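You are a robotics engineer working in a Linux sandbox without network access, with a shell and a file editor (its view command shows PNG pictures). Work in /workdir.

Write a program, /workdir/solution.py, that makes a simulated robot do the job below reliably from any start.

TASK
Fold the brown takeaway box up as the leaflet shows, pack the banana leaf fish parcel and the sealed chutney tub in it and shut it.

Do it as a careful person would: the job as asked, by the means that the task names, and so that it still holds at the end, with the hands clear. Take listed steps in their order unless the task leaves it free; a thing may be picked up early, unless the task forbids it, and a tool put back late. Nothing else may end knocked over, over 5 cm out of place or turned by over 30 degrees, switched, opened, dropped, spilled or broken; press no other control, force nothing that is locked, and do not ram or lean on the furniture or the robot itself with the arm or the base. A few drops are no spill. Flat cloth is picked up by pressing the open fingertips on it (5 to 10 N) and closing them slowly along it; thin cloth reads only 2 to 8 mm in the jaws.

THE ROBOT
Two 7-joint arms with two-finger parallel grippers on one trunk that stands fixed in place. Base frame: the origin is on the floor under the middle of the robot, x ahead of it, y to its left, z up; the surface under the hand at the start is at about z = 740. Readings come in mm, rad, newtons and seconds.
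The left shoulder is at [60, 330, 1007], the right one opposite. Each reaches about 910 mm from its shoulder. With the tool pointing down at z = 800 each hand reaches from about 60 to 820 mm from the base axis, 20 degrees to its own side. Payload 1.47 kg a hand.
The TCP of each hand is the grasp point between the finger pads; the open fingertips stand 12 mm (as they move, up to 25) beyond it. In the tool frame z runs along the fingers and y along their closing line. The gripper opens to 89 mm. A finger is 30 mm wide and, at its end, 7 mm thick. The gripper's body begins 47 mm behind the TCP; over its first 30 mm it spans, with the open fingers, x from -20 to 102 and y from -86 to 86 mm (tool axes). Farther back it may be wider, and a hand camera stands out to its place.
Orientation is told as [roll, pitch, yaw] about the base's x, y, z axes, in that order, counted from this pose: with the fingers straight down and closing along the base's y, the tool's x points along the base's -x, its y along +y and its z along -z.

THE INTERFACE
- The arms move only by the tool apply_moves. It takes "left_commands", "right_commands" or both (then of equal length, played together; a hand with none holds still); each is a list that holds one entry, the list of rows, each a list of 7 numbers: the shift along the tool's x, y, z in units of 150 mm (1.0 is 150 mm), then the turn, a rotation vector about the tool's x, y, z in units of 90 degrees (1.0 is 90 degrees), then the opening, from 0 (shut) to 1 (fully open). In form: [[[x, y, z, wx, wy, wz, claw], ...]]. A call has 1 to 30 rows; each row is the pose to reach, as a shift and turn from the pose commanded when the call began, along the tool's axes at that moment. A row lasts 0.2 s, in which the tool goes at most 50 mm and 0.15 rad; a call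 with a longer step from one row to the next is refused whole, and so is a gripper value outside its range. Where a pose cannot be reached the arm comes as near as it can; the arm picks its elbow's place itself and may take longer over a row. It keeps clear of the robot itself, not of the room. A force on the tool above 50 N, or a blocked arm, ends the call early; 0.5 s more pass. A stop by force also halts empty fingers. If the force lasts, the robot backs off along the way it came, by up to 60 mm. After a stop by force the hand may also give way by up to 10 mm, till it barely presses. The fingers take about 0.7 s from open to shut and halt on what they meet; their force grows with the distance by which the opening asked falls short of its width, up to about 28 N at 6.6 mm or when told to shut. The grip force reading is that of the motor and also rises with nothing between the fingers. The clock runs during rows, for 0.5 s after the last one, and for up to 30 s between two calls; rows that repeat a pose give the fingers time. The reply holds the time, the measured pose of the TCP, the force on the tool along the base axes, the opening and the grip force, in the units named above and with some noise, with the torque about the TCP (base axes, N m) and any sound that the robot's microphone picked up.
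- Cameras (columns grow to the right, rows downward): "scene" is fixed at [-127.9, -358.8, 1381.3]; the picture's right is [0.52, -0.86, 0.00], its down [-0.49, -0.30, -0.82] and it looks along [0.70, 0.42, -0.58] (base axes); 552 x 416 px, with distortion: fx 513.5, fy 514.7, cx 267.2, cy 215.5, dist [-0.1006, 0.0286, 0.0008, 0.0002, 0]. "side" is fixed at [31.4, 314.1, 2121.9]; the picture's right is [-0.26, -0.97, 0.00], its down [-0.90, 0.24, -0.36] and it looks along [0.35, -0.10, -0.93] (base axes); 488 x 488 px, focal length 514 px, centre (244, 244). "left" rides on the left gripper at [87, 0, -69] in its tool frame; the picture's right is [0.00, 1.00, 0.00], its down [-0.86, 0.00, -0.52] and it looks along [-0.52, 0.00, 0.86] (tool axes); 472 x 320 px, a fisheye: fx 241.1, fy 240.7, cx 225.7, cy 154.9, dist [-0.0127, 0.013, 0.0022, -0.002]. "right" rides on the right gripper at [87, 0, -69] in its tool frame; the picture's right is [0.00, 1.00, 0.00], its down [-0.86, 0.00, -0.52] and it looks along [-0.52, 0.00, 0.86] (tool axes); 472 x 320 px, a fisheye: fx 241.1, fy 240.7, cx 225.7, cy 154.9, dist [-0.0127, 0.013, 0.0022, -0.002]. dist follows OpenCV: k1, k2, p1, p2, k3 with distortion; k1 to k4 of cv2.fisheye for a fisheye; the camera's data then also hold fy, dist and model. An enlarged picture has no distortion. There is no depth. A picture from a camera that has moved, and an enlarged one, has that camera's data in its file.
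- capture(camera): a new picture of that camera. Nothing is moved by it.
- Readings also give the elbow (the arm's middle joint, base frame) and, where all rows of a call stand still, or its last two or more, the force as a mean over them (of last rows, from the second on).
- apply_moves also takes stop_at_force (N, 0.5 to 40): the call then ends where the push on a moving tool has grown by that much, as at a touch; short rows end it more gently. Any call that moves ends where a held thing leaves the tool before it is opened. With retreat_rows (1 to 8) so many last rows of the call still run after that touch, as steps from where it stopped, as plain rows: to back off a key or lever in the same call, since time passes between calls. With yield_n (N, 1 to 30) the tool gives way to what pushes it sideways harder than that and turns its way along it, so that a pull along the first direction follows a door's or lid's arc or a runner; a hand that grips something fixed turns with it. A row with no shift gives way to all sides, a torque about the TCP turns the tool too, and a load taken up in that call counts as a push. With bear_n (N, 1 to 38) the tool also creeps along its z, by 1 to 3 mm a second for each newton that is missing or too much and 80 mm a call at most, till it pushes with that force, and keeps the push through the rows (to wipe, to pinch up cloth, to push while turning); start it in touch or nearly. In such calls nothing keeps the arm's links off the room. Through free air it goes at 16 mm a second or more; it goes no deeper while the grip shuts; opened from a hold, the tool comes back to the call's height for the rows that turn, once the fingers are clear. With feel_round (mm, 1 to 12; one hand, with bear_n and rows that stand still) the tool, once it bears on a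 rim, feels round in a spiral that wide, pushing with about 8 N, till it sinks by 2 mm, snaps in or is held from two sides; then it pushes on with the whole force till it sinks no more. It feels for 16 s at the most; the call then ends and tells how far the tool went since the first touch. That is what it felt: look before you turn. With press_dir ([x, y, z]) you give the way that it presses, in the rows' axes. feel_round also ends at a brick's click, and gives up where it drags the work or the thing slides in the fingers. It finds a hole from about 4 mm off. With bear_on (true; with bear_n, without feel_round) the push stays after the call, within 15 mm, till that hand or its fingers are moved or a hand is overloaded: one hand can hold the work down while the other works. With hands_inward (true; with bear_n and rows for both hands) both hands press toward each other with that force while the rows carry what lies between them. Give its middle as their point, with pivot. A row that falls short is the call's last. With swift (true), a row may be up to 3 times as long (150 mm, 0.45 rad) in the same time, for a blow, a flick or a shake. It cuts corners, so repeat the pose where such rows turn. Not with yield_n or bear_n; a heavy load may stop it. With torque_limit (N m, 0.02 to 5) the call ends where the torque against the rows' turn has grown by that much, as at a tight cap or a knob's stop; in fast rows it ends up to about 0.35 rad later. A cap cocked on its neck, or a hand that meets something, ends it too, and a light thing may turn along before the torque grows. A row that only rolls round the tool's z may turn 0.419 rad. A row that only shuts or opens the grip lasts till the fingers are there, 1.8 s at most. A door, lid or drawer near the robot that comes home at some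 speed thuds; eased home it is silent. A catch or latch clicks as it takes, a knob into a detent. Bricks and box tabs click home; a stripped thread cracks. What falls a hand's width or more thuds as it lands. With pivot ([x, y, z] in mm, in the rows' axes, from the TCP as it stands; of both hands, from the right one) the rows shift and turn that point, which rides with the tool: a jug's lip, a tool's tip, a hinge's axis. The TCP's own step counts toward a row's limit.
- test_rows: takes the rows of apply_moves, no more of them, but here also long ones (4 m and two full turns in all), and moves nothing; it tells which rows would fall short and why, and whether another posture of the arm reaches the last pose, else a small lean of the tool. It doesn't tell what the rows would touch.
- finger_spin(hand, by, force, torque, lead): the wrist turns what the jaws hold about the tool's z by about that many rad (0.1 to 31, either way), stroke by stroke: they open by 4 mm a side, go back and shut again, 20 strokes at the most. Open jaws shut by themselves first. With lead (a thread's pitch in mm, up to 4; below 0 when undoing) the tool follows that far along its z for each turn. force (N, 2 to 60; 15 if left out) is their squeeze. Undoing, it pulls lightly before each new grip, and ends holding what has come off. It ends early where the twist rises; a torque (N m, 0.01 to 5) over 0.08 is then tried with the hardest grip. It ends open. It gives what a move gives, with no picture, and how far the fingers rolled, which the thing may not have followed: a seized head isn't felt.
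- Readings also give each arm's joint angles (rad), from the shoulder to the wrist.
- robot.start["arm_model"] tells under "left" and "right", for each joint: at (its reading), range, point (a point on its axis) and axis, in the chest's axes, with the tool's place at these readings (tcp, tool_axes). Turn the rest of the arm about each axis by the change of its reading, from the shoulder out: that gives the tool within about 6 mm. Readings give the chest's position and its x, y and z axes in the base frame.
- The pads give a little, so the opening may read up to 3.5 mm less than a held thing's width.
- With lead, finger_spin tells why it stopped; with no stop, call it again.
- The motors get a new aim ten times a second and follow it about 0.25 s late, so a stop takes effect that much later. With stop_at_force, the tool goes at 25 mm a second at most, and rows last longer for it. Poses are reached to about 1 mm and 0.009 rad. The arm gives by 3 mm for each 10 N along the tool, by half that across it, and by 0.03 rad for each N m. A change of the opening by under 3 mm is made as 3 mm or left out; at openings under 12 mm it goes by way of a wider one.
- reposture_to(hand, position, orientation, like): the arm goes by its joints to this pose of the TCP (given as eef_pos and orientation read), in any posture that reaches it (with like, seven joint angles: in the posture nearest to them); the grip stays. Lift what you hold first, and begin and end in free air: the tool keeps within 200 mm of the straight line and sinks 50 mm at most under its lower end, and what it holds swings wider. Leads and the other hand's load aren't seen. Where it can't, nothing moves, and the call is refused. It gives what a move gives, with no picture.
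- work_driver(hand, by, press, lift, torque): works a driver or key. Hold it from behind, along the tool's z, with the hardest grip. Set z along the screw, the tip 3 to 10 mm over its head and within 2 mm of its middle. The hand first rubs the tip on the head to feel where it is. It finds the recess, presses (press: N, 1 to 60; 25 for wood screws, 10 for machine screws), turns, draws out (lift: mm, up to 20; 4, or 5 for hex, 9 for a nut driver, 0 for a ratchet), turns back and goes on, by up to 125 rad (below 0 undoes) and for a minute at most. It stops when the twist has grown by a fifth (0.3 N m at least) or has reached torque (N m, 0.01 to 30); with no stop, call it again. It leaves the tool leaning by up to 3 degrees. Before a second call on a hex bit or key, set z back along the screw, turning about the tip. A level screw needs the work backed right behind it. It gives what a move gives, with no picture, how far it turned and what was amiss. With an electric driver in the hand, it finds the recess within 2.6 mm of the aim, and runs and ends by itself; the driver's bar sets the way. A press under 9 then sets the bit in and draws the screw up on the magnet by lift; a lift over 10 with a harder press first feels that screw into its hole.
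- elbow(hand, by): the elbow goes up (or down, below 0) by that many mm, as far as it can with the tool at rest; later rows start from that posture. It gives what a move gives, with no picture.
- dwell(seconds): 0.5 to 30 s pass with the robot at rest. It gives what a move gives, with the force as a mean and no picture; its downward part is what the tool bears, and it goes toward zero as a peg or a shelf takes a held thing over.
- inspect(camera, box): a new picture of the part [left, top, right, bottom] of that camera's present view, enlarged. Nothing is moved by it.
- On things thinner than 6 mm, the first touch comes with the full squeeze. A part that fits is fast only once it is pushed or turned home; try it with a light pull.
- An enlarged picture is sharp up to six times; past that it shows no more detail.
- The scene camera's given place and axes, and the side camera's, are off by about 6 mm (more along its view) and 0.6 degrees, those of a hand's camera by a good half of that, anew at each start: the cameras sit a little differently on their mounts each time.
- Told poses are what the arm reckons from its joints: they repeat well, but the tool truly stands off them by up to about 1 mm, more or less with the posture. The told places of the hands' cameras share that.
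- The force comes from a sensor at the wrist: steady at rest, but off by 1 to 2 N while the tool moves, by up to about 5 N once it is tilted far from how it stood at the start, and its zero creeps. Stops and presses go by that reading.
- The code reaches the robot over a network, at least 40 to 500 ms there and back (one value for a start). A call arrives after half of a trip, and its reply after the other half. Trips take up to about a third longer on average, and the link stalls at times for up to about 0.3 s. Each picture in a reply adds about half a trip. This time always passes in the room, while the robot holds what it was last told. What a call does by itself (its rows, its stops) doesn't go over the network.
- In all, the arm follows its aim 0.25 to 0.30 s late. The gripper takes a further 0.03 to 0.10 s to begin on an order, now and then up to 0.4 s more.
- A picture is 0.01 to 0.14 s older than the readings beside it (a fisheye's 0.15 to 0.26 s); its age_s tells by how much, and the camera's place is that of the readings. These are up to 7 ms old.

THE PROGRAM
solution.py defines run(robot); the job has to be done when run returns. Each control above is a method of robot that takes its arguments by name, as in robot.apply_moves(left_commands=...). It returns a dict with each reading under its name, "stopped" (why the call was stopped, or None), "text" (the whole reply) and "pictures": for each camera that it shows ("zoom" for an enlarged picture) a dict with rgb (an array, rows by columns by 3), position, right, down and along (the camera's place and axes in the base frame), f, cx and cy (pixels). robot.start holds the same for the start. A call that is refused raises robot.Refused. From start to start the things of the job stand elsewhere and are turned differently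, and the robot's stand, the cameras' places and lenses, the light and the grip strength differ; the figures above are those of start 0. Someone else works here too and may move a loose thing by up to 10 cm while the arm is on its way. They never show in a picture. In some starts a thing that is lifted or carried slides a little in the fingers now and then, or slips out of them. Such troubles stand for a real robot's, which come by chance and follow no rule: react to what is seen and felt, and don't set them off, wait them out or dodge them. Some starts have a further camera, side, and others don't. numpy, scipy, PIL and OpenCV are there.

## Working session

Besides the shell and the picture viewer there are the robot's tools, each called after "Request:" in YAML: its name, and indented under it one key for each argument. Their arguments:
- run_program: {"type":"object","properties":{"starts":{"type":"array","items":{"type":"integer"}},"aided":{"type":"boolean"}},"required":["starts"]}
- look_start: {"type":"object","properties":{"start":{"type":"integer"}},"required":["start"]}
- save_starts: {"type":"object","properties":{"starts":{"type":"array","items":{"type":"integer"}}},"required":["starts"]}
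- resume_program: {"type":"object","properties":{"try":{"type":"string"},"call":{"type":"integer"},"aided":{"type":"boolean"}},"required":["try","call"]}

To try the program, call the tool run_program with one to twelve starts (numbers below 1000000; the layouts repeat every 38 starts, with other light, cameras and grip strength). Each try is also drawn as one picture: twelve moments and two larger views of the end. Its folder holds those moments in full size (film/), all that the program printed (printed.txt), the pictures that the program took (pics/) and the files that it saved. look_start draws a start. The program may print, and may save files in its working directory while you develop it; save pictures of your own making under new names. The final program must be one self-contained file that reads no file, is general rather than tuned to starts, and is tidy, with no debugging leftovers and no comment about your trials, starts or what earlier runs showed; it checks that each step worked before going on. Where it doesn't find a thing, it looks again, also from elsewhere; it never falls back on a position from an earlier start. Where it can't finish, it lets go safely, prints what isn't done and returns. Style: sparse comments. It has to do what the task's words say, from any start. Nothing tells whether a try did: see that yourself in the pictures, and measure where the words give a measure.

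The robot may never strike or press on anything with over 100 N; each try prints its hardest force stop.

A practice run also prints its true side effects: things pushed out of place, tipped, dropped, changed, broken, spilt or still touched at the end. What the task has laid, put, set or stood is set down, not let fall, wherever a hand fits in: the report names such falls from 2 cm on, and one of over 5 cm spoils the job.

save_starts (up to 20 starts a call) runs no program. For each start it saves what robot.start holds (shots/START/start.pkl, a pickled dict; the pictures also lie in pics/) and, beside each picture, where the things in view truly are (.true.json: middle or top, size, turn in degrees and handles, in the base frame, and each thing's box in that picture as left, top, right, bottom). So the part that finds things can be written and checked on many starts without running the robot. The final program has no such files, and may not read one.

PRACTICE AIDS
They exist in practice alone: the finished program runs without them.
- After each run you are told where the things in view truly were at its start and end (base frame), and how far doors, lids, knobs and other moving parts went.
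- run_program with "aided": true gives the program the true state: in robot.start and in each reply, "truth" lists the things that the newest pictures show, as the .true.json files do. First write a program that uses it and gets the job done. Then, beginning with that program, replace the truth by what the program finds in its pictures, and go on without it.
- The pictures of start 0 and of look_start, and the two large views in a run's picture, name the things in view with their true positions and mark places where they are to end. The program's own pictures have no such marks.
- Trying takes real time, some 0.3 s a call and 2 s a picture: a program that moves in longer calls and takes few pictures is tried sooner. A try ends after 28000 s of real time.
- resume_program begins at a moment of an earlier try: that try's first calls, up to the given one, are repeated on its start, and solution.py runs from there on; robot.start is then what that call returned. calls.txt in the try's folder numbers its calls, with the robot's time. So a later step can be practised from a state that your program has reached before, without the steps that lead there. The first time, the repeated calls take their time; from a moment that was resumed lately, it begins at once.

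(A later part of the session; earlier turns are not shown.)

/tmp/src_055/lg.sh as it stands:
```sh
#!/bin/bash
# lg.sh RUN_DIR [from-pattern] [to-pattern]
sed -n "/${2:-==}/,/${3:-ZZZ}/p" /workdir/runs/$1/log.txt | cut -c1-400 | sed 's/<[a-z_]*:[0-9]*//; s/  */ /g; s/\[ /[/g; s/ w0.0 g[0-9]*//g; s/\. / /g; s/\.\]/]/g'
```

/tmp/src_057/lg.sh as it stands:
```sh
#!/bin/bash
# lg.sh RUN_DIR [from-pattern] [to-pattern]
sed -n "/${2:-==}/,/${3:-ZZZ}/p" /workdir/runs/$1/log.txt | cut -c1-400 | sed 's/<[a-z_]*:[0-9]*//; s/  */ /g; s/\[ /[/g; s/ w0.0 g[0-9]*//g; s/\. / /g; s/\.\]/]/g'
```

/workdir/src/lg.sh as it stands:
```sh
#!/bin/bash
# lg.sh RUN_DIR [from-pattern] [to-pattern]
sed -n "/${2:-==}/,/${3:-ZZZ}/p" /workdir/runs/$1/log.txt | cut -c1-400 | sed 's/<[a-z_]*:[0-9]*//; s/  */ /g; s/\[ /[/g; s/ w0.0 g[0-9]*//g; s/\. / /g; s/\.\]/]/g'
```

Request:
run_program:
  starts: [38,60,39,40,41,42,43,44]
  aided: true

```text
start 38: the program ran to its end; ended at 926 s after 314 calls; force stops 0; side effects: none; picture: runs/058_start38/film.png
truly, at the start (base frame, mm): brown takeaway box middle [445.0, 88.0, 741.0], turned -76.0 degrees; banana leaf fish parcel middle [596.0, -158.0, 758.0], turned -8.0 degrees; brown takeaway box inside top [447.0, 88.0, 743.0], turned -76.0 degrees; sealed chutney tub middle [582.0, -253.0, 760.0], turned -8.0 degrees; brown takeaway box left side middle [415.0, 208.0, 741.0], turned to 0.0 degrees (shut 90.0, open 0.0); brown takeaway box left back ear middle [524.0, 234.0, 741.0], turned to 0.0 degrees (shut 90.0, open 0.0); brown takeaway box left front ear middle [306.0, 181.0, 741.0], turned to -0.0 degrees (shut 90.0, open 0.0); brown takeaway box back wall middle [553.0, 114.0, 741.0], turned to -0.0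 degrees (shut 90.0, open 0.0); brown takeaway box front wall middle [336.0, 61.0, 741.0], turned to -0.0 degrees (shut 90.0, open 0.0); brown takeaway box wall top middle [309.0, 54.0, 741.0], turned to -0.0 degrees (shut 90.0, open 0.0); brown takeaway box inner wall middle [282.0, 48.0, 741.0], turned to -0.0 degrees (shut 90.0, open 0.0); brown takeaway box right side middle [474.0, -33.0, 741.0], turned to 0.0 degrees (shut 90.0, open 0.0); brown takeaway box left lid wing middle [633.0, 251.0, 741.0], turned to 0.0 degrees (shut 90.0, open 0.0); brown takeaway box lid middle [657.0, 139.0, 741.0], turned to 0.0 degrees (shut 90.0, open 0.0); brown takeaway box right back ear middle [582.0, -7.0, 741.0], turned to 0.0 degrees (shut 90.0, open 0.0); brown takeaway box right front ear middle [365.0, -60.0, 741.0], turned to -0.0 degrees (shut 90.0, open 0.0)
truly, at the end (base frame, mm): brown takeaway box middle [404.0, 61.0, 741.0], turned -82.0 degrees; banana leaf fish parcel middle [409.0, 100.0, 757.0], turned 98.0 degrees; brown takeaway box inside top [405.0, 62.0, 743.0], turned -82.0 degrees; sealed chutney tub middle [415.0, 14.0, 759.0], turned -9.0 degrees; brown takeaway box left lid wing middle [394.0, 155.0, 772.0], turned to 89.9 degrees (shut 90.0, open 0.0); brown takeaway box left side middle [389.0, 160.0, 767.0], turned to 89.4 degrees (shut 90.0, open 0.0); brown takeaway box left front ear middle [311.0, 119.0, 767.0], turned to 89.6 degrees (shut 90.0, open 0.0); brown takeaway box left back ear middle [476.0, 144.0, 767.0], turned to 89.4 degrees (shut 90.0, open 0.0); brown takeaway box wall top middle [321.0, 49.0, 792.0], turned to 86.2 degrees (shut 90.0, open 0.0)
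truly, parts that move: brown takeaway box left side turns from 90 (shut) to 0 (open) degrees: 0 at the start, 0 to 146.8 on the way, 89.4 at the end; brown takeaway box left back ear turns from 90 (shut) to 0 (open) degrees: 0 at the start, -27.9 to 143.3 on the way, 89.4 at the end; brown takeaway box left front ear turns from 90 (shut) to 0 (open) degrees: -0 at the start, -27.9 to 145.6 on the way, 89.6 at the end; brown takeaway box back wall turns from 90 (shut) to 0 (open) degrees: -0 at the start, -0.2 to 90.5 on the way, 87.5 at the end; brown takeaway box front wall turns from 90 (shut) to 0 (open) degrees: -0 at the start, -0 to 90.6 on the way, 89.4 at the end; brown takeaway box wall top turns from 90 (shut) to 0 (open) degrees: -0 at the start, -0 to 98.4 on the way, 86.2 at the end; brown takeaway box inner wall turns from 90 (shut) to 0 (open) degrees: -0 at the start, -0 to 108.5 on the way, 93 at the end; brown takeaway box right side turns from 90 (shut) to 0 (open) degrees: 0 at the start, 0 to 146.6 on the way, 89.3 at the end

start 60: the program ran to its end; ended at 311 s after 106 calls; force stops 0; side effects: none; picture: runs/058_start60/film.png
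truly, at the start (base frame, mm): brown takeaway box middle [522.0, 165.0, 741.0], turned -87.0 degrees; banana leaf fish parcel middle [359.0, -66.0, 758.0], turned 22.0 degrees; brown takeaway box inside top [524.0, 165.0, 743.0], turned -87.0 degrees; sealed chutney tub middle [395.0, -155.0, 760.0], turned 22.0 degrees; brown takeaway box left side middle [516.0, 289.0, 741.0], turned to 0.0 degrees (shut 90.0, open 0.0); brown takeaway box left front ear middle [403.0, 283.0, 741.0], turned to -0.0 degrees (shut 90.0, open 0.0); small steel tray middle [372.0, -100.0, 746.0], turned 22.0 degrees; brown takeaway box left back ear middle [627.0, 295.0, 741.0], turned to 0.0 degrees (shut 90.0, open 0.0); brown takeaway box front wall middle [411.0, 159.0, 741.0], turned to -0.0 degrees (shut 90.0, open 0.0); brown takeaway box wall top middle [382.0, 157.0, 741.0], turned to -0.0 degrees (shut 90.0, open 0.0); brown takeaway box inner wall middle [354.0, 156.0, 741.0], turned to -0.0 degrees (shut 90.0, open 0.0); brown takeaway box right front ear middle [417.0, 35.0, 741.0], turned to -0.0 degrees (shut 90.0, open 0.0); brown takeaway box back wall middle [634.0, 171.0, 741.0], turned to -0.0 degrees (shut 90.0, open 0.0); brown takeaway box right side middle [529.0, 41.0, 741.0], turned to 0.0 degrees (shut 90.0, open 0.0); brown takeaway box left lid wing middle [737.0, 290.0, 741.0], turned to 0.0 degrees (shut 90.0, open 0.0); brown takeaway box right back ear middle [640.0, 47.0, 741.0], turned to 0.0 degrees (shut 90.0, open 0.0)
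truly, at the end (base frame, mm): brown takeaway box middle [618.0, 91.0, 742.0], turned -86.0 degrees; banana leaf fish parcel middle [354.0, -67.0, 758.0], turned 24.0 degrees; brown takeaway box inside top [620.0, 91.0, 743.0], turned -86.0 degrees; sealed chutney tub middle [393.0, -155.0, 760.0], turned 24.0 degrees; brown takeaway box right back ear middle [709.0, 24.0, 768.0], turned to 84.9 degrees (shut 90.0, open 0.0); brown takeaway box right side middle [625.0, -9.0, 767.0], turned to 86.4 degrees (shut 90.0, open 0.0); brown takeaway box left back ear middle [699.0, 169.0, 768.0], turned to 85.4 degrees (shut 90.0, open 0.0); brown takeaway box back wall middle [730.0, 99.0, 742.0], turned to -0.0 degrees (shut 90.0, open 0.0); brown takeaway box left side middle [612.0, 191.0, 767.0], turned to 86.1 degrees (shut 90.0, open 0.0); brown takeaway box right front ear middle [538.0, 14.0, 768.0], turned to 85.1 degrees (shut 90.0, open 0.0); brown takeaway box lid middle [836.0, 106.0, 741.0], turned to 0.0 degrees (shut 90.0, open 0.0); brown takeaway box left front ear middle [529.0, 157.0, 768.0], turned to 86.4 degrees (shut 90.0, open 0.0); brown takeaway box right lid wing middle [847.0, -8.0, 742.0], turned to 0.1 degrees (shut 90.0, open 0.0); brown takeaway box front wall middle [507.0, 83.0, 742.0], turned to 0.1 degrees (shut 90.0, open 0.0); brown takeaway box left lid wing middle [832.0, 220.0, 742.0], turned to 0.0 degrees (shut 90.0, open 0.0); brown takeaway box wall top middle [479.0, 82.0, 742.0], turned to -0.0 degrees (shut 90.0, open 0.0)
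truly, parts that move: brown takeaway box left side turns from 90 (shut) to 0 (open) degrees: 0 at the start, 0 to 144.9 on the way, 86.1 at the end; brown takeaway box left front ear turns from 90 (shut) to 0 (open) degrees: -0 at the start, -24.4 to 146.3 on the way, 86.4 at the end; brown takeaway box left back ear turns from 90 (shut) to 0 (open) degrees: 0 at the start, -24.4 to 145.5 on the way, 85.4 at the end; brown takeaway box front wall turns from 90 (shut) to 0 (open) degrees: -0 at the start, -0 to 0.1 on the way, 0.1 at the end; brown takeaway box wall top turns from 90 (shut) to 0 (open) degrees: -0 at the start, -0 to -0 on the way, -0 at the end; brown takeaway box inner wall turns from 90 (shut) to 0 (open) degrees: -0 at the start, -0 to -0 on the way, -0 at the end; brown takeaway box right front ear turns from 90 (shut) to 0 (open) degrees: -0 at the start, -26.3 to 145.9 on the way, 85.1 at the end; brown takeaway box back wall turns from 90 (shut) to 0 (open) degrees: -0 at the start, -0 to 0.3 on the way, -0 at the end
front roll: an arm could not follow its path
front roll: an arm could not follow its path
front roll: an arm could not follow its path

start 39: the program ran to its end; ended at 1036 s after 331 calls; force stops 1, the hardest at 50 N; side effects: none; picture: runs/058_start39/film.png
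truly, at the start (base frame, mm): brown takeaway box middle [475.0, 178.0, 741.0], turned -89.0 degrees; banana leaf fish parcel middle [357.0, -147.0, 758.0], turned 82.0 degrees; brown takeaway box inside top [477.0, 178.0, 743.0], turned -89.0 degrees; sealed chutney tub middle [452.0, -161.0, 760.0], turned 82.0 degrees; small steel tray middle [392.0, -152.0, 746.0], turned 82.0 degrees; brown takeaway box front wall middle [363.0, 175.0, 741.0], turned to -0.0 degrees (shut 90.0, open 0.0); brown takeaway box wall top middle [335.0, 175.0, 741.0], turned to -0.0 degrees (shut 90.0, open 0.0); brown takeaway box right side middle [478.0, 53.0, 741.0], turned to 0.0 degrees (shut 90.0, open 0.0); brown takeaway box right front ear middle [365.0, 51.0, 741.0], turned to -0.0 degrees (shut 90.0, open 0.0); brown takeaway box inner wall middle [307.0, 174.0, 741.0], turned to -0.0 degrees (shut 90.0, open 0.0); brown takeaway box left front ear middle [360.0, 299.0, 741.0], turned to -0.0 degrees (shut 90.0, open 0.0); brown takeaway box left side middle [472.0, 302.0, 741.0], turned to 0.0 degrees (shut 90.0, open 0.0); brown takeaway box back wall middle [587.0, 180.0, 741.0], turned to -0.0 degrees (shut 90.0, open 0.0); brown takeaway box right back ear middle [589.0, 56.0, 741.0], turned to 0.0 degrees (shut 90.0, open 0.0); brown takeaway box left back ear middle [584.0, 304.0, 741.0], turned to 0.0 degrees (shut 90.0, open 0.0); yellow napkin middle [611.0, -409.0, 746.0], its own corners [[537.0, -408.0, 741.0], [434.0, -504.0, 742.0], [621.0, -347.0, 742.0], [805.0, -343.0, 749.0]], 54% lying open
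truly, at the end (base frame, mm): brown takeaway box middle [290.0, 56.0, 741.0], turned -89.0 degrees; banana leaf fish parcel middle [295.0, 92.0, 757.0], turned 92.0 degrees; sealed chutney tub middle [297.0, 8.0, 759.0], turned 79.0 degrees; brown takeaway box lid flap middle [217.0, 54.0, 812.0], turned to 89.0 degrees (shut 90.0, open 0.0); brown takeaway box lid middle [301.0, 56.0, 812.0], turned to 79.5 degrees (shut 90.0, open 0.0); brown takeaway box wall top middle [207.0, 54.0, 792.0], turned to 86.1 degrees (shut 90.0, open 0.0); brown takeaway box inner wall middle [211.0, 54.0, 767.0], turned to 93.1 degrees (shut 90.0, open 0.0); brown takeaway box front wall middle [203.0, 54.0, 767.0], turned to 89.4 degrees (shut 90.0, open 0.0); brown takeaway box left lid wing middle [291.0, 150.0, 794.0], turned to 89.5 degrees (shut 90.0, open 0.0); brown takeaway box left front ear middle [205.0, 124.0, 767.0], turned to 89.6 degrees (shut 90.0, open 0.0); brown takeaway box right lid wing middle [296.0, -38.0, 794.0], turned to 91.3 degrees (shut 90.0, open 0.0); brown takeaway box right front ear middle [209.0, -17.0, 767.0], turned to 89.6 degrees (shut 90.0, open 0.0); brown takeaway box left side middle [288.0, 155.0, 767.0], turned to 89.0 degrees (shut 90.0, open 0.0); brown takeaway box right side middle [293.0, -44.0, 767.0], turned to 89.0 degrees (shut 90.0, open 0.0); brown takeaway box back wall middle [379.0, 58.0, 767.0], turned to 86.1 degrees (shut 90.0, open 0.0); brown takeaway box left back ear middle [372.0, 129.0, 767.0], turned to 89.3 degrees (shut 90.0, open 0.0)
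truly, parts that move: brown takeaway box front wall turns from 90 (shut) to 0 (open) degrees: -0 at the start, -0 to 90.7 on the way, 89.4 at the end; brown takeaway box wall top turns from 90 (shut) to 0 (open) degrees: -0 at the start, -0 to 98.4 on the way, 86.1 at the end; brown takeaway box right side turns from 90 (shut) to 0 (open) degrees: 0 at the start, 0 to 145.9 on the way, 89 at the end; brown takeaway box right front ear turns from 90 (shut) to 0 (open) degrees: -0 at the start, -27.1 to 143.5 on the way, 89.6 at the end; brown takeaway box inner wall turns from 90 (shut) to 0 (open) degrees: -0 at the start, -0 to 109.2 on the way, 93.1 at the end; brown takeaway box left front ear turns from 90 (shut) to 0 (open) degrees: -0 at the start, -25.1 to 148.4 on the way, 89.6 at the end; brown takeaway box left side turns from 90 (shut) to 0 (open) degrees: 0 at the start, 0 to 145.2 on the way, 89 at the end; brown takeaway box back wall turns from 90 (shut) to 0 (open) degrees: -0 at the start, -0.2 to 90.5 on the way, 86.1 at the end
right ears: stopped in row 11 (right hand): the force on the tool passed its limit at 50 N (the readings are from after the stop); the commanded pose is now the measured one
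lid: stopped in row 7 (left hand): the force on the tool changed by as much as was asked; the commanded pose now lies on the row's line, as far along as the tool got
lid: an arm could not follow its path

start 40: the program ran to its end; ended at 916 s after 327 calls; force stops 2, the hardest at 50 N; side effects: fish box lid is still touched; picture: runs/058_start40/film.png
truly, at the start (base frame, mm): brown takeaway box middle [463.0, 3.0, 741.0], turned -123.0 degrees; banana leaf fish parcel middle [495.0, -282.0, 758.0], turned 59.0 degrees; brown takeaway box inside top [465.0, 2.0, 743.0], turned -123.0 degrees; sealed chutney tub middle [576.0, -332.0, 760.0], turned 59.0 degrees; brown takeaway box left side middle [531.0, 107.0, 741.0], turned to 0.0 degrees (shut 90.0, open 0.0); brown takeaway box front wall middle [369.0, 63.0, 741.0], turned to -0.0 degrees (shut 90.0, open 0.0); brown takeaway box left front ear middle [436.0, 168.0, 741.0], turned to -0.0 degrees (shut 90.0, open 0.0); brown takeaway box wall top middle [345.0, 79.0, 741.0], turned to -0.0 degrees (shut 90.0, open 0.0); brown takeaway box inner wall middle [322.0, 94.0, 741.0], turned to -0.0 degrees (shut 90.0, open 0.0); brown takeaway box right back ear middle [490.0, -162.0, 741.0], turned to 0.0 degrees (shut 90.0, open 0.0); brown takeaway box right side middle [396.0, -101.0, 741.0], turned to 0.0 degrees (shut 90.0, open 0.0); small steel tray middle [525.0, -301.0, 746.0], turned 59.0 degrees; brown takeaway box left back ear middle [624.0, 47.0, 741.0], turned to 0.0 degrees (shut 90.0, open 0.0); brown takeaway box back wall middle [557.0, -58.0, 741.0], turned to -0.0 degrees (shut 90.0, open 0.0); brown takeaway box right front ear middle [302.0, -40.0,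 741.0], turned to -0.0 degrees (shut 90.0, open 0.0); brown takeaway box right lid wing middle [588.0, -213.0, 741.0], turned to 0.0 degrees (shut 90.0, open 0.0)
truly, at the end (base frame, mm): brown takeaway box middle [317.0, 49.0, 741.0], turned -88.0 degrees; banana leaf fish parcel middle [324.0, 85.0, 757.0], turned 92.0 degrees; brown takeaway box inside top [319.0, 50.0, 743.0], turned -88.0 degrees; sealed chutney tub middle [323.0, 3.0, 759.0], turned 53.0 degrees; brown takeaway box lid middle [328.0, 50.0, 811.0], turned to 79.8 degrees (shut 90.0, open 0.0); brown takeaway box back wall middle [406.0, 52.0, 767.0], turned to 86.1 degrees (shut 90.0, open 0.0); brown takeaway box lid flap middle [244.0, 47.0, 811.0], turned to 89.0 degrees (shut 90.0, open 0.0); brown takeaway box right lid wing middle [323.0, -44.0, 793.0], turned to 91.4 degrees (shut 90.0, open 0.0); brown takeaway box wall top middle [234.0, 47.0, 791.0], turned to 93.3 degrees (shut 90.0, open 0.0); brown takeaway box left lid wing middle [317.0, 144.0, 793.0], turned to 90.1 degrees (shut 90.0, open 0.0); brown takeaway box right back ear middle [403.0, -19.0, 767.0], turned to 89.3 degrees (shut 90.0, open 0.0); brown takeaway box right side middle [320.0, -50.0, 767.0], turned to 89.5 degrees (shut 90.0, open 0.0); brown takeaway box inner wall middle [238.0, 47.0, 766.0], turned to 85.9 degrees (shut 90.0, open 0.0); brown takeaway box left back ear middle [399.0, 123.0, 767.0], turned to 89.3 degrees (shut 90.0, open 0.0); brown takeaway box front wall middle [230.0, 47.0, 767.0], turned to 89.4 degrees (shut 90.0, open 0.0); brown takeaway box left side middle [314.0, 149.0, 767.0], turned to 89.5 degrees (shut 90.0, open 0.0)
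truly, parts that move: brown takeaway box left side turns from 90 (shut) to 0 (open) degrees: 0 at the start, 0 to 145.5 on the way, 89.5 at the end; brown takeaway box front wall turns from 90 (shut) to 0 (open) degrees: -0 at the start, -0 to 90.7 on the way, 89.4 at the end; brown takeaway box left front ear turns from 90 (shut) to 0 (open) degrees: -0 at the start, -25.9 to 146.4 on the way, 89.6 at the end; brown takeaway box wall top turns from 90 (shut) to 0 (open) degrees: -0 at the start, -0 to 98.4 on the way, 93.3 at the end; brown takeaway box inner wall turns from 90 (shut) to 0 (open) degrees: -0 at the start, -0 to 109.6 on the way, 85.9 at the end; brown takeaway box right back ear turns from 90 (shut) to 0 (open) degrees: 0 at the start, -27.5 to 144.1 on the way, 89.3 at the end; brown takeaway box right side turns from 90 (shut) to 0 (open) degrees: 0 at the start, 0 to 146 on the way, 89.5 at the end; brown takeaway box left back ear turns from 90 (shut) to 0 (open) degrees: 0 at the start, -25.9 to 145.3 on the way, 89.3 at the end
lid: stopped in row 7 (left hand): the force on the tool changed by as much as was asked; the commanded pose now lies on the row's line, as far along as the tool got
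lid: stopped in row 3 (left hand): the force on the tool passed its limit at 50 N (the readings are from after the stop); the commanded pose is now the measured one
lid: stopped in row 3 (left hand): the force on the tool passed its limit at 50 N (the readings are from after the stop); the commanded pose is now the measured one

start 41: the program ran to its end; ended at 324 s after 108 calls; force stops 0; side effects: none; picture: runs/058_start41/film.png
truly, at the start (base frame, mm): brown takeaway box middle [420.0, 37.0, 741.0], turned -82.0 degrees; banana leaf fish parcel middle [495.0, -230.0, 758.0], turned 73.0 degrees; brown takeaway box inside top [421.0, 37.0, 743.0], turned -82.0 degrees; sealed chutney tub middle [587.0, -258.0, 760.0], turned 73.0 degrees; brown takeaway box back wall middle [530.0, 53.0, 741.0], turned to -0.0 degrees (shut 90.0, open 0.0); small steel tray middle [529.0, -241.0, 746.0], turned 73.0 degrees; brown takeaway box left side middle [402.0, 160.0, 741.0], turned to 0.0 degrees (shut 90.0, open 0.0); brown takeaway box left back ear middle [512.0, 176.0, 741.0], turned to 0.0 degrees (shut 90.0, open 0.0); brown takeaway box front wall middle [309.0, 21.0, 741.0], turned to -0.0 degrees (shut 90.0, open 0.0); brown takeaway box right side middle [438.0, -86.0, 741.0], turned to 0.0 degrees (shut 90.0, open 0.0); brown takeaway box right back ear middle [548.0, -70.0, 741.0], turned to 0.0 degrees (shut 90.0, open 0.0); brown takeaway box left front ear middle [290.0, 143.0, 741.0], turned to -0.0 degrees (shut 90.0, open 0.0); brown takeaway box lid middle [636.0, 69.0, 741.0], turned to 0.0 degrees (shut 90.0, open 0.0); brown takeaway box wall top middle [281.0, 17.0, 741.0], turned to -0.0 degrees (shut 90.0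, open 0.0); brown takeaway box left lid wing middle [622.0, 182.0, 741.0], turned to 0.0 degrees (shut 90.0, open 0.0); brown takeaway box inner wall middle [254.0, 12.0, 741.0], turned to -0.0 degrees (shut 90.0, open 0.0)
truly, at the end (base frame, mm): brown takeaway box middle [499.0, 80.0, 742.0], turned -90.0 degrees; banana leaf fish parcel middle [495.0, -230.0, 758.0], turned 73.0 degrees; brown takeaway box inside top [501.0, 80.0, 743.0], turned -90.0 degrees; sealed chutney tub middle [587.0, -258.0, 760.0], turned 73.0 degrees; brown takeaway box right back ear middle [585.0, 7.0, 768.0], turned to 85.5 degrees (shut 90.0, open 0.0); brown takeaway box left back ear middle [584.0, 152.0, 768.0], turned to 86.4 degrees (shut 90.0, open 0.0); brown takeaway box right side middle [499.0, -21.0, 767.0], turned to 86.3 degrees (shut 90.0, open 0.0); brown takeaway box back wall middle [611.0, 80.0, 742.0], turned to -0.0 degrees (shut 90.0, open 0.0); brown takeaway box left side middle [499.0, 180.0, 767.0], turned to 87.4 degrees (shut 90.0, open 0.0); brown takeaway box right front ear middle [413.0, 9.0, 768.0], turned to 84.3 degrees (shut 90.0, open 0.0); brown takeaway box left front ear middle [415.0, 151.0, 768.0], turned to 88.2 degrees (shut 90.0, open 0.0); brown takeaway box lid middle [718.0, 80.0, 741.0], turned to 0.0 degrees (shut 90.0, open 0.0); brown takeaway box right lid wing middle [721.0, -34.0, 742.0], turned to 0.2 degrees (shut 90.0, open 0.0); brown takeaway box front wall middle [388.0, 80.0, 742.0], turned to 0.0 degrees (shut 90.0, open 0.0); brown takeaway box left lid wing middle [721.0, 193.0, 742.0], turned to 0.0 degrees (shut 90.0, open 0.0); brown takeaway box wall top middle [359.0, 80.0, 742.0], turned to -0.0 degrees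 (shut 90.0, open 0.0)
truly, parts that move: brown takeaway box back wall turns from 90 (shut) to 0 (open) degrees: -0 at the start, -0 to 0.2 on the way, -0 at the end; brown takeaway box left side turns from 90 (shut) to 0 (open) degrees: 0 at the start, 0 to 146.8 on the way, 87.4 at the end; brown takeaway box left back ear turns from 90 (shut) to 0 (open) degrees: 0 at the start, -27.9 to 145.5 on the way, 86.4 at the end; brown takeaway box front wall turns from 90 (shut) to 0 (open) degrees: -0 at the start, -0 to -0 on the way, 0 at the end; brown takeaway box right side turns from 90 (shut) to 0 (open) degrees: 0 at the start, 0 to 145.2 on the way, 86.3 at the end; brown takeaway box right back ear turns from 90 (shut) to 0 (open) degrees: 0 at the start, -25.2 to 144.5 on the way, 85.5 at the end; brown takeaway box left front ear turns from 90 (shut) to 0 (open) degrees: -0 at the start, -27.9 to 149 on the way, 88.2 at the end; brown takeaway box lid turns from 90 (shut) to 0 (open) degrees: 0 at the start, -0.1 to 0 on the way, 0 at the end
front roll: an arm could not follow its path
front roll: an arm could not follow its path
front roll: an arm could not follow its path

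start 42: the program ran to its end; ended at 324 s after 106 calls; force stops 0; side effects: none; picture: runs/058_start42/film.png
truly, at the start (base frame, mm): brown takeaway box middle [430.0, 62.0, 741.0], turned -98.0 degrees; banana leaf fish parcel middle [394.0, -151.0, 758.0], turned -10.0 degrees; brown takeaway box inside top [432.0, 61.0, 743.0], turned -98.0 degrees; sealed chutney tub middle [377.0, -246.0, 760.0], turned -10.0 degrees; small steel tray middle [388.0, -187.0, 746.0], turned -10.0 degrees; brown takeaway box right side middle [413.0, -61.0, 741.0], turned to 0.0 degrees (shut 90.0, open 0.0); brown takeaway box left side middle [447.0, 184.0, 741.0], turned to 0.0 degrees (shut 90.0, open 0.0); brown takeaway box right back ear middle [523.0, -77.0, 741.0], turned to 0.0 degrees (shut 90.0, open 0.0); brown takeaway box left back ear middle [558.0, 169.0, 741.0], turned to 0.0 degrees (shut 90.0, open 0.0); brown takeaway box back wall middle [541.0, 46.0, 741.0], turned to -0.0 degrees (shut 90.0, open 0.0); brown takeaway box left front ear middle [336.0, 200.0, 741.0], turned to -0.0 degrees (shut 90.0, open 0.0); brown takeaway box front wall middle [319.0, 77.0, 741.0], turned to -0.0 degrees (shut 90.0, open 0.0); brown takeaway box wall top middle [291.0, 81.0, 741.0], turned to -0.0 degrees (shut 90.0, open 0.0); brown takeaway box right front ear middle [301.0, -46.0, 741.0], turned to -0.0 degrees (shut 90.0, open 0.0); brown takeaway box right lid wing middle [634.0, -82.0, 741.0], turned to 0.0 degrees (shut 90.0, open 0.0); brown takeaway box inner wall middle [264.0, 85.0, 741.0], turned to -0.0 degrees (shut 90.0, open 0.0)
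truly, at the end (base frame, mm): brown takeaway box middle [499.0, 78.0, 741.0], turned -90.0 degrees; banana leaf fish parcel middle [394.0, -151.0, 758.0], turned -10.0 degrees; brown takeaway box inside top [501.0, 78.0, 743.0], turned -90.0 degrees; sealed chutney tub middle [377.0, -246.0, 760.0], turned -10.0 degrees; brown takeaway box right back ear middle [585.0, 6.0, 768.0], turned to 84.2 degrees (shut 90.0, open 0.0); brown takeaway box left back ear middle [585.0, 151.0, 768.0], turned to 84.9 degrees (shut 90.0, open 0.0); brown takeaway box right side middle [499.0, -22.0, 767.0], turned to 86.4 degrees (shut 90.0, open 0.0); brown takeaway box back wall middle [611.0, 79.0, 741.0], turned to -0.0 degrees (shut 90.0, open 0.0); brown takeaway box left side middle [499.0, 179.0, 767.0], turned to 86.6 degrees (shut 90.0, open 0.0); brown takeaway box right front ear middle [413.0, 7.0, 768.0], turned to 84.7 degrees (shut 90.0, open 0.0); brown takeaway box left front ear middle [414.0, 149.0, 768.0], turned to 86.7 degrees (shut 90.0, open 0.0); brown takeaway box lid middle [717.0, 79.0, 741.0], turned to 0.0 degrees (shut 90.0, open 0.0); brown takeaway box right lid wing middle [721.0, -35.0, 742.0], turned to 0.2 degrees (shut 90.0, open 0.0); brown takeaway box front wall middle [387.0, 78.0, 742.0], turned to 0.1 degrees (shut 90.0, open 0.0); brown takeaway box left lid wing middle [720.0, 193.0, 742.0], turned to 0.0 degrees (shut 90.0, open 0.0); brown takeaway box wall top middle [359.0, 78.0, 742.0], turned to -0.0 degrees (shut 90.0, open 0.0)
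truly, parts that move: brown takeaway box right side turns from 90 (shut) to 0 (open) degrees: 0 at the start, 0 to 145.5 on the way, 86.4 at the end; brown takeaway box left side turns from 90 (shut) to 0 (open) degrees: 0 at the start, 0 to 145.5 on the way, 86.6 at the end; brown takeaway box right back ear turns from 90 (shut) to 0 (open) degrees: 0 at the start, -25.8 to 142.6 on the way, 84.2 at the end; brown takeaway box left back ear turns from 90 (shut) to 0 (open) degrees: 0 at the start, -26 to 143.5 on the way, 84.9 at the end; brown takeaway box back wall turns from 90 (shut) to 0 (open) degrees: -0 at the start, -0.3 to 0.2 on the way, -0 at the end; brown takeaway box left front ear turns from 90 (shut) to 0 (open) degrees: -0 at the start, -26 to 146.2 on the way, 86.7 at the end; brown takeaway box front wall turns from 90 (shut) to 0 (open) degrees: -0 at the start, -0 to 0.3 on the way, 0.1 at the end; brown takeaway box wall top turns from 90 (shut) to 0 (open) degrees: -0 at the start, -0 to -0 on the way, -0 at the end
front roll: an arm could not follow its path
front roll: an arm could not follow its path
front roll: an arm could not follow its path

start 43: the program ran to its end; ended at 905 s after 364 calls; force stops 0; side effects: none; picture: runs/058_start43/film.png
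truly, at the start (base frame, mm): brown takeaway box middle [488.0, 107.0, 741.0], turned -96.0 degrees; banana leaf fish parcel middle [517.0, -146.0, 758.0], turned 40.0 degrees; brown takeaway box inside top [489.0, 107.0, 743.0], turned -96.0 degrees; sealed chutney tub middle [579.0, -220.0, 760.0], turned 40.0 degrees; brown takeaway box front wall middle [377.0, 119.0, 741.0], turned to -0.0 degrees (shut 90.0, open 0.0); brown takeaway box wall top middle [348.0, 122.0, 741.0], turned to -0.0 degrees (shut 90.0, open 0.0); brown takeaway box inner wall middle [321.0, 125.0, 741.0], turned to -0.0 degrees (shut 90.0, open 0.0); brown takeaway box right front ear middle [363.0, -4.0, 741.0], turned to -0.0 degrees (shut 90.0, open 0.0); small steel tray middle [540.0, -174.0, 746.0], turned 40.0 degrees; brown takeaway box left front ear middle [389.0, 242.0, 741.0], turned to -0.0 degrees (shut 90.0, open 0.0); brown takeaway box right side middle [475.0, -16.0, 741.0], turned to 0.0 degrees (shut 90.0, open 0.0); brown takeaway box left side middle [501.0, 231.0, 741.0], turned to 0.0 degrees (shut 90.0, open 0.0); brown takeaway box back wall middle [599.0, 96.0, 741.0], turned to -0.0 degrees (shut 90.0, open 0.0); brown takeaway box right back ear middle [586.0, -27.0, 741.0], turned to 0.0 degrees (shut 90.0, open 0.0); brown takeaway box left back ear middle [611.0, 219.0, 741.0], turned to 0.0 degrees (shut 90.0, open 0.0)
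truly, at the end (base frame, mm): brown takeaway box middle [400.0, 61.0, 741.0], turned -82.0 degrees; banana leaf fish parcel middle [517.0, -146.0, 758.0], turned 40.0 degrees; brown takeaway box inside top [402.0, 62.0, 743.0], turned -82.0 degrees; sealed chutney tub middle [579.0, -220.0, 760.0], turned 40.0 degrees; small steel tray middle [540.0, -174.0, 746.0], turned 40.0 degrees; brown takeaway box right lid wing middle [598.0, -5.0, 834.0], turned to 93.8 degrees (shut 90.0, open 0.0); brown takeaway box right side middle [414.0, -37.0, 767.0], turned to 89.4 degrees (shut 90.0, open 0.0); brown takeaway box right back ear middle [494.0, 2.0, 767.0], turned to 86.0 degrees (shut 90.0, open 0.0); brown takeaway box back wall middle [506.0, 76.0, 756.0], turned to 35.7 degrees (shut 90.0, open 0.0); brown takeaway box right front ear middle [327.0, -19.0, 767.0], turned to 89.6 degrees (shut 90.0, open 0.0); brown takeaway box lid middle [593.0, 88.0, 817.0], turned to -1.5 degrees (shut 90.0, open 0.0); brown takeaway box wall top middle [317.0, 50.0, 792.0], turned to 85.2 degrees (shut 90.0, open 0.0); brown takeaway box inner wall middle [321.0, 50.0, 767.0], turned to 94.0 degrees (shut 90.0, open 0.0); brown takeaway box lid flap middle [659.0, 97.0, 883.0], turned to 57.5 degrees (shut 90.0, open 0.0); brown takeaway box front wall middle [314.0, 49.0, 767.0], turned to 89.4 degrees (shut 90.0, open 0.0); brown takeaway box left back ear middle [475.0, 144.0, 767.0], turned to 84.7 degrees (shut 90.0, open 0.0)
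truly, parts that move: brown takeaway box front wall turns from 90 (shut) to 0 (open) degrees: -0 at the start, -0 to 90.6 on the way, 89.4 at the end; brown takeaway box wall top turns from 90 (shut) to 0 (open) degrees: -0 at the start, -0 to 98.4 on the way, 85.2 at the end; brown takeaway box inner wall turns from 90 (shut) to 0 (open) degrees: -0 at the start, -0 to 110 on the way, 94 at the end; brown takeaway box right front ear turns from 90 (shut) to 0 (open) degrees: -0 at the start, -27.9 to 147.3 on the way, 89.6 at the end; brown takeaway box left front ear turns from 90 (shut) to 0 (open) degrees: -0 at the start, -27.9 to 144.4 on the way, 89.6 at the end; brown takeaway box right side turns from 90 (shut) to 0 (open) degrees: 0 at the start, 0 to 146.7 on the way, 89.4 at the end; brown takeaway box left side turns from 90 (shut) to 0 (open) degrees: 0 at the start, 0 to 146.5 on the way, 89.2 at the end; brown takeaway box back wall turns from 90 (shut) to 0 (open) degrees: -0 at the start, -0.2 to 87.1 on the way, 35.7 at the end
parcel: it is not to be seen
parcel: it is not to be seen
parcel: it is not to be seen

start 44: the program ran to its end; ended at 879 s after 328 calls; force stops 2, the hardest at 63 N; side effects: fish box lid is still touched; picture: runs/058_start44/film.png
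truly, at the start (base frame, mm): brown takeaway box middle [490.0, 29.0, 741.0], turned 14.0 degrees; banana leaf fish parcel middle [453.0, -285.0, 758.0], turned -37.0 degrees; brown takeaway box inside top [490.0, 30.0, 743.0], turned 14.0 degrees; sealed chutney tub middle [396.0, -362.0, 760.0], turned -37.0 degrees; brown takeaway box left side middle [370.0, -2.0, 741.0], turned to 0.0 degrees (shut 90.0, open 0.0); brown takeaway box front wall middle [518.0, -80.0, 741.0], turned to -0.0 degrees (shut 90.0, open 0.0); brown takeaway box wall top middle [525.0, -107.0, 741.0], turned to -0.0 degrees (shut 90.0, open 0.0); brown takeaway box left front ear middle [398.0, -111.0, 741.0], turned to -0.0 degrees (shut 90.0, open 0.0); brown takeaway box back wall middle [462.0, 137.0, 741.0], turned to -0.0 degrees (shut 90.0, open 0.0); brown takeaway box inner wall middle [532.0, -134.0, 741.0], turned to -0.0 degrees (shut 90.0, open 0.0); small steel tray middle [432.0, -314.0, 746.0], turned -37.0 degrees; brown takeaway box right side middle [611.0, 60.0, 741.0], turned to 0.0 degrees (shut 90.0, open 0.0); brown takeaway box left back ear middle [343.0, 106.0, 741.0], turned to 0.0 degrees (shut 90.0, open 0.0); brown takeaway box right front ear middle [638.0, -49.0, 741.0], turned to -0.0 degrees (shut 90.0, open 0.0); brown takeaway box right back ear middle [583.0, 167.0, 741.0], turned to 0.0 degrees (shut 90.0, open 0.0); brown takeaway box lid middle [436.0, 240.0, 741.0], turned to 0.0 degrees (shut 90.0, open 0.0)
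truly, at the end (base frame, mm): brown takeaway box middle [279.0, 28.0, 741.0], turned -93.0 degrees; banana leaf fish parcel middle [288.0, 63.0, 757.0], turned 86.0 degrees; brown takeaway box inside top [281.0, 28.0, 743.0], turned -93.0 degrees; sealed chutney tub middle [284.0, -16.0, 759.0], turned -40.0 degrees; brown takeaway box lid middle [290.0, 27.0, 811.0], turned to 79.8 degrees (shut 90.0, open 0.0); brown takeaway box back wall middle [367.0, 23.0, 767.0], turned to 86.1 degrees (shut 90.0, open 0.0); brown takeaway box right lid wing middle [277.0, -66.0, 793.0], turned to 92.7 degrees (shut 90.0, open 0.0); brown takeaway box lid flap middle [205.0, 32.0, 811.0], turned to 89.0 degrees (shut 90.0, open 0.0); brown takeaway box left lid wing middle [287.0, 122.0, 793.0], turned to 89.5 degrees (shut 90.0, open 0.0); brown takeaway box right back ear middle [359.0, -48.0, 767.0], turned to 89.3 degrees (shut 90.0, open 0.0); brown takeaway box wall top middle [195.0, 32.0, 791.0], turned to 95.1 degrees (shut 90.0, open 0.0); brown takeaway box right side middle [274.0, -71.0, 767.0], turned to 89.7 degrees (shut 90.0, open 0.0); brown takeaway box left back ear middle [366.0, 94.0, 767.0], turned to 89.3 degrees (shut 90.0, open 0.0); brown takeaway box inner wall middle [199.0, 32.0, 766.0], turned to 85.4 degrees (shut 90.0, open 0.0); brown takeaway box left side middle [284.0, 127.0, 767.0], turned to 89.7 degrees (shut 90.0, open 0.0); brown takeaway box front wall middle [192.0, 32.0, 767.0], turned to 89.5 degrees (shut 90.0, open 0.0)
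truly, parts that move: brown takeaway box left side turns from 90 (shut) to 0 (open) degrees: 0 at the start, 0 to 146.5 on the way, 89.7 at the end; brown takeaway box front wall turns from 90 (shut) to 0 (open) degrees: -0 at the start, -0 to 90.8 on the way, 89.5 at the end; brown takeaway box wall top turns from 90 (shut) to 0 (open) degrees: -0 at the start, -0 to 98.4 on the way, 95.1 at the end; brown takeaway box left front ear turns from 90 (shut) to 0 (open) degrees: -0 at the start, -27.9 to 144.3 on the way, 89.6 at the end; brown takeaway box back wall turns from 90 (shut) to 0 (open) degrees: -0 at the start, -0.2 to 90.5 on the way, 86.1 at the end; brown takeaway box inner wall turns from 90 (shut) to 0 (open) degrees: -0 at the start, -0 to 110 on the way, 85.4 at the end; brown takeaway box right side turns from 90 (shut) to 0 (open) degrees: 0 at the start, 0 to 144.6 on the way, 89.7 at the end; brown takeaway box left back ear turns from 90 (shut) to 0 (open) degrees: 0 at the start, -27.9 to 144.3 on the way, 89.3 at the end
lid: stopped in row 7 (left hand): the force on the tool changed by as much as was asked; the commanded pose now lies on the row's line, as far along as the tool got
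lid: stopped in row 2 (right hand): the force on the tool passed its limit at 63 N (the readings are from after the stop); the commanded pose is now the measured one
lid: stopped in row 3 (left hand): the force on the tool passed its limit at 50 N (the readings are from after the stop); the commanded pose is now the measured one
```

```bash
cd /workdir; for s in 38 39 40 44; do echo "#### $s"; src/lg.sh 058_start$s '== lid' FAILED| cut -c1-200|head -24; done
```

```text
#### 38
== lid t=847.6
 !! ['head pan, tilt: [-0.028, 0.969]']
 !! ['head pan, tilt: [-0.028, 0.969]']
 856 lid:1063 L[-0.7 295.1 185.4] F[-0.7 0.5 0.6] R[0.6 -109.9 90.1] F[0.7 0.8 0.1] el 53(0.7,0.7) -4(0.3,2.9)
 !! ['head pan, tilt: [-0.028, 0.969]']
 857 lid:1064 R[0.5 -95.8 30.1] F[0.5 0.1 0.3] 
 !! ['head pan, tilt: [-0.028, 0.969]']
 863 lid:1065 L[0 14.2 160.1] F[-0.5 1.7 1.3] 
 !! ['head pan, tilt: [-0.028, 0.969]']
 865 lid:1067 R[0.6 -135.7 89.8] F[0.7 0.6 0.2] 
 !! ['head pan, tilt: [-0.028, 0.969]']
 868 lid:1068 L[0.5 78.5 60.7] F[-0.7 0.3 5.8] 
 !! ['head pan, tilt: [-0.028, 0.969]']
 870 lid:1070 L[0.2 77.2 56.9] F[0.3 -0.5 16.9] 
 !! ['head pan, tilt: [-0.028, 0.969]']
 876 lid:1073 R[0 -81.5 60.4] F[0.2 -1.5 1 ] 
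 !! ['head pan, tilt: [-0.028, 0.969]']
 878 lid:1076 L[-0 79.7 54.8] F[1.3 5.4 18.5] 
 !! ['head pan, tilt: [-0.028, 0.969]']
 881 lid:1077 R[100.8 -140 100.1] F[-0.1 0.3 -0.6] 
 !! ['head pan, tilt: [-0.028, 0.969]']
 885 lid:1078 L[0.2 68.4 59.1] F[-0.3 0.6 0.7] 
 !! ['head pan, tilt: [-0.028, 0.969]']
 !! ['head pan, tilt: [-0.028, 0.969]']
#### 39
== lid t=958.6
 966 posture right el 53(0.7,0.7) -41(0.5,2.7) -> el 53(0.7,0.7) -0(0.0,2.8)
 969 lid:1063 L[-0.4 295.2 184.8] F[-0.3 0.4 -0.7] R[-0.2 -109.9 90.8] F[0.3 -0.2 0 ] el 67(0.7,0.7) -4(0.1,3.0)
 973 lid:1064 R[-0.1 -95.5 30.1] F[0.1 -0.6 -0.4] 
 979 lid:1065 L[-0.7 13.7 159.5] F[0.3 0.9 -0.3] 
 981 lid:1067 R[0.3 -135.1 90.6] F[-0.3 -0.2 -0.3] 
 985 lid:1068 L[-0.2 78.2 59.9] F[-0.4 0.3 3.3] 
 987 lid:1070 L[-0.1 77.8 57.1] F[-1 -0.7 16.3] 
 992 lid:1073 R[-0.2 -81.3 61.1] F[-0.4 -2.9 0.7] 
 995 lid:1076 L[-0.1 80.9 56.8] F[-0 5.1 20.5] 
 998 lid:1077 R[100.1 -140.5 100.8] F[0.3 -0.3 -0.1] 
 1002 lid:1078 L[0.4 71 60.4] F[-0.1 2.7 4.4] 
 1011 lid:1079 L[0 -30.5 72.3] F[-0.2 0.9 1.4] 
 FAILED stopped in row 7 (left hand): the force on the tool changed by as much as was asked; the commanded pose now lies on the row's line, as far along as the tool got
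#### 40
== lid t=822.8
 830 lid:1063 L[0.1 295 185.4] F[-0.4 0.1 0 ] R[1.5 -110.8 90.6] F[0.3 0.6 0.1] el 46(0.6,0.7) -4(0.2,2.8)
 832 lid:1064 R[0.6 -96 30.6] F[0.1 0.2 0.1] 
 838 lid:1065 L[-0.2 14.1 159.7] F[0.4 0.7 0.3] 
 840 lid:1067 R[0.1 -135.6 90 ] F[0 0.3 0.3] 
 843 lid:1068 L[1.1 78.6 60.9] F[-0.9 -0.9 4.4] 
 845 lid:1070 L[0.8 77.5 57.5] F[1 -1.3 15.7] 
 850 lid:1073 R[-0.3 -81.3 61.1] F[0.8 -1.9 1.2] 
 852 lid:1076 L[0.4 80.7 56.8] F[0.7 4.2 19.6] 
 856 lid:1077 R[100.2 -139.7 100.2] F[0.4 -0.1 0 ] 
 859 lid:1078 L[0.3 70.8 60.8] F[0.2 2 2.5] 
 868 lid:1079 L[1 -30.7 72.9] F[-1 -0.1 2.3] 
 FAILED stopped in row 7 (left hand): the force on the tool changed by as much as was asked; the commanded pose now lies on the row's line, as far along as the tool got
#### 44
== lid t=793.2
 799 posture right el 46(0.6,0.7) -61(0.5,2.7) -> el 46(0.6,0.7) 1(0.1,2.9)
 801 lid:1063 L[-0.2 295 185.6] F[0 0.1 0.8] R[-0.2 -109 89.5] F[0 0.1 0.1] el 48(0.6,0.7) -13(0.4,3.1)
 803 lid:1064 R[-0.3 -94.5 29.8] F[-0.5 -0.3 -0.3] 
 808 lid:1065 L[-0 13.3 159.4] F[0.4 1.4 1 ] 
 810 lid:1067 R[-0.4 -134.7 89.9] F[0.1 0.5 -0.1] 
 814 lid:1068 L[0 78.3 59.5] F[-0 -0.5 6 ] 
 815 lid:1070 L[-0.2 78.4 57.6] F[0.2 -0.7 19.2] 
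 820 lid:1073 R[-0.7 -80.4 60.6] F[-0.2 -2 0.5] 
 823 lid:1076 L[0 80.9 57.1] F[-0.3 4.4 22.8] 
 825 lid:1077 R[98.8 -139.5 99.5] F[-0.2 0.3 0.1] 
 829 lid:1078 L[0.3 71.5 60.6] F[0.3 2.6 3.7] 
 837 lid:1079 L[-0.2 -30.1 72 ] F[0 0.8 3 ] 
 FAILED stopped in row 7 (left hand): the force on the tool changed by as much as was asked; the commanded pose now lies on the row's line, as far along as the tool got
```

```bash
cd /workdir; for s in 60 41 42; do echo "#### $s"; src/lg.sh 058_start$s '== front roll' FAILED| cut -c1-400|head -12; done; echo; echo '### 43'; src/lg.sh 058_start43 '== parcel' FAILED| cut -c1-200|grep -v hover; echo '### 39';  src/lg.sh 058_start39 '== right ears' FAILED| cut -c1-300
```

```text
#### 60
== front roll t=284.0
 carry [620 90 -86] ('left', -99, 0, 180) edge 198 outline 14 hand 113
 290 arrange:834 L[-100.5 -0.8 74.6] F[0.5 -0.1 0.1] w39.5 g0 R[553 -214.4 298.6] F[-0.2 0.2 0.2] el 10(0.1,0.2) 25(-0.1,1.2)
 291 pinch:813 L[-100 0 20.7] F[0.1 -0.3 0.2] w39.5 g0 
 293 pinch:814 L[-100.1 -0.5 20.2] F[0.3 -0.1 0 ] w2.7 g25 
 298 arrange:836 L[-83.2 66.3 19.2] F[0.4 0.3 0.3] w2.7 g25 
 300 unpinch:818 L[-100.1 -0.3 80.3] F[0.5 -0.1 -0.1] w33.8 g0 
 !! ['left hand out of reach, approached as far as the arm can: row 17 (row 17: the arm is stretched; short by 8.0 mm and 0.087 rad)'] [0.459, 1.134, -0.086, 0.304, -0.061, 1.761, 1.88] [-0.269, -0.838, -0.079, 2.436, -0.056, 1.541, 1.248]
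 FAILED an arm could not follow its path
#### 41
== front roll t=285.6
 carry [500 80 -90] ('left', -99, 0, 0) edge 246 outline 91 hand 27
 297 arrange:834 L[-99.6 0.5 74.6] F[-0.1 0.1 -0.7] w40.3 g0 R[490.8 -140.3 299.4] F[-0.5 0.9 -0.2] el 192(-1.5,-2.1) 168(-0.4,1.7)
 299 pinch:813 L[-99 0.4 19.5] F[0.5 -0 -0.4] w40.3 g0 
 301 pinch:814 L[-99.3 0.7 19 ] F[0.3 0.3 -0.2] w2.9 g24 
 307 arrange:836 L[-107.8 81.9 19.1] F[0.4 0.1 -0.3] w2.9 g24 
 309 unpinch:818 L[-99.3 0.9 79.4] F[0.1 0.1 -0.2] w34.1 g0 
 !! ['left hand out of reach, approached as far as the arm can: row 11 (row 11: joint 1 at its end (1 is at the shoulder); short by 7.0 mm and 0.14 rad)'] [3.058, -1.018, -1.56, 1.079, -1.22, 2.019, 2.447] [0.382, -0.979, -0.438, 2.416, -0.36, 1.656, 1.665]
 FAILED an arm could not follow its path
#### 42
== front roll t=285.0
 carry [500 80 -90] ('left', -99, 0, 0) edge 246 outline 53 hand 25
 297 arrange:834 L[-98.7 1 75.8] F[-0.3 0.3 0.3] w40.3 g0 R[528.6 -151.8 297.8] F[0.1 -0 -0.5] el 230(-1.5,-2.1) 168(-0.4,1.7)
 298 pinch:813 L[-98 1.3 20.5] F[0.1 0.2 0.4] w40.3 g0 
 300 pinch:814 L[-98.4 1.4 20.1] F[-0.2 0.4 0.3] w2.8 g25 
 306 arrange:836 L[-68.8 70.7 20.6] F[-0.3 0.2 0.2] w2.8 g25 
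 309 unpinch:818 L[-98.5 1.9 80.8] F[0 0.3 0.3] w34.1 g0 
 !! ['left hand out of reach, approached as far as the arm can: row 11 (row 11: joint 1 at its end (1 is at the shoulder); short by 7.0 mm and 0.14 rad)'] [3.056, -0.965, -1.639, 1.084, -1.145, 1.972, 2.436] [0.386, -0.983, -0.443, 2.419, -0.363, 1.653, 1.67]
 FAILED an arm could not follow its path

### 43
== parcel t=621.2
 carry [400 60 -82] ('left', 0, -83, -90) edge 298 outline 39 hand 67
 626 arrange:834 L[-0.7 -83.6 75.3] F[-0.2 -0.2 -0.1] w39.9 g0 R[492.6 -98.5 299.4] F[-0.3 0.5 0.4] el -48(0.6,2.3) 214(-0.5,1.8)
 627 pinch:813 L[0.5 -83.5 19.7] F[-0.3 -0.1 -0.1] w39.9 g0 
 629 pinch:814 L[0.4 -83.4 19.7] F[-0.3 0.1 -0.1] w9.5 g28 
 634 arrange:836 L[27.4 -29.1 19.9] F[-0.2 -0.7 -0.3] w9.5 g27 
 636 unpinch:818 L[0.3 -83.2 80.8] F[-0.2 -0.2 -0.3] w34.6 g0 
 640 look:772 el 23(0.5,2.6) 214(-0.5,1.8)
 fit #18 [400 60.3 -82.5] sup 31 moved [0 0.3 -0.5] err [0 -0.7 -0.5] BW=35 IW=94 L=-1 LBE=84 LF=57 LLW=90 LS=89 RBE=86 RFE=89 RLW=93 RS=89 WT=85 
 662 posture right el 50(-0.1,1.4) 171(-1.1,2.0) -> el 50(-0.1,1.4) -0(0.0,1.5)
 find parcel #21 3 [522.4 -147.1 39.8] err (array([5.4, -1.1]), 0) [517.0, -146.0, 758.0]
 find parcel #22 1 None err None [517.0, -146.0, 758.0]
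 find parcel #25 3 [525 -148.4 40.4] err (array([8 , -2.4]), 0) [517.0, -146.0, 758.0]
 find parcel #26 1 None err None [517.0, -146.0, 758.0]
 find parcel #29 3 [518 -145.6 39.5] err (array([1 , 0.4]), -1) [517.0, -146.0, 758.0]
 find parcel #30 1 None err None [517.0, -146.0, 758.0]
 FAILED it is not to be seen
### 39
== right ears t=219.5
 228 posture right el -0(0.0,1.8) -51(1.7,2.2) -> el -0(0.0,1.8) -0(0.1,2.4)
 230 ears:914 L[-62.3 -0.5 70.1] F[0.2 0.2 -0.2] R[141.8 -96.1 79.8] F[-0.1 -0.3 0.1] el 1(0.0,1.8) 4(0.1,2.4)
 233 hold:798 L[-62.1 -0.3 3 ] F[-0.3 -1.7 4.6] 
 235 hold:803 L[-62 -0.2 2.8] F[-0.7 1.2 27.2] 
 240 ears:919 L[-62 -0.3 2.8] F[-0.7 1.1 27.3] R[59.9 -56.6 16.8] F[-0.5 -0.5 0.3] 
 250 wait L[-61.9 -0.3 2.8] F[-0.6 1.1 27.2] R[59.8 -56.4 17.2] F[-0.7 -0.2 0.5]
 252 ears:924 L[-61.9 -0.3 2.8] F[-0.7 1.1 27.5] R[68.2 -108.3 80.7] F[0.2 -0.1 0 ] 
 261 ears:919 L[-61.9 -0.3 2.8] F[-0.6 0.9 27.3] R[59.4 53.5 17.1] F[-0.5 0.4 -0.1] 
 270 wait L[-61.9 -0.4 2.8] F[-0.6 0.9 27.3] R[59.4 53.5 17.1] F[-0.5 0.2 0.1]
 273 ears:924 L[-60.3 -0.4 2.5] F[3.4 0.8 27 ] R[67.6 105.8 78.7] F[-0.1 -0.2 0.2] 
 !! ['stopped in row 11 (right hand): the force on the tool passed its limit at 50 N (the readings are from after the stop); the commanded pose is now the measured one']
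 276 ears:927 L[-60.4 -0.4 2.9] F[0.3 -1.5 3.1] R[115 -0.3 51.6] F[1.5 -1.2 3.6] 
 FAILED stopped in row 11 (right hand): the force on the tool passed its limit at 50 N (the readings are from after the stop); the commanded pose is now the measured one
```

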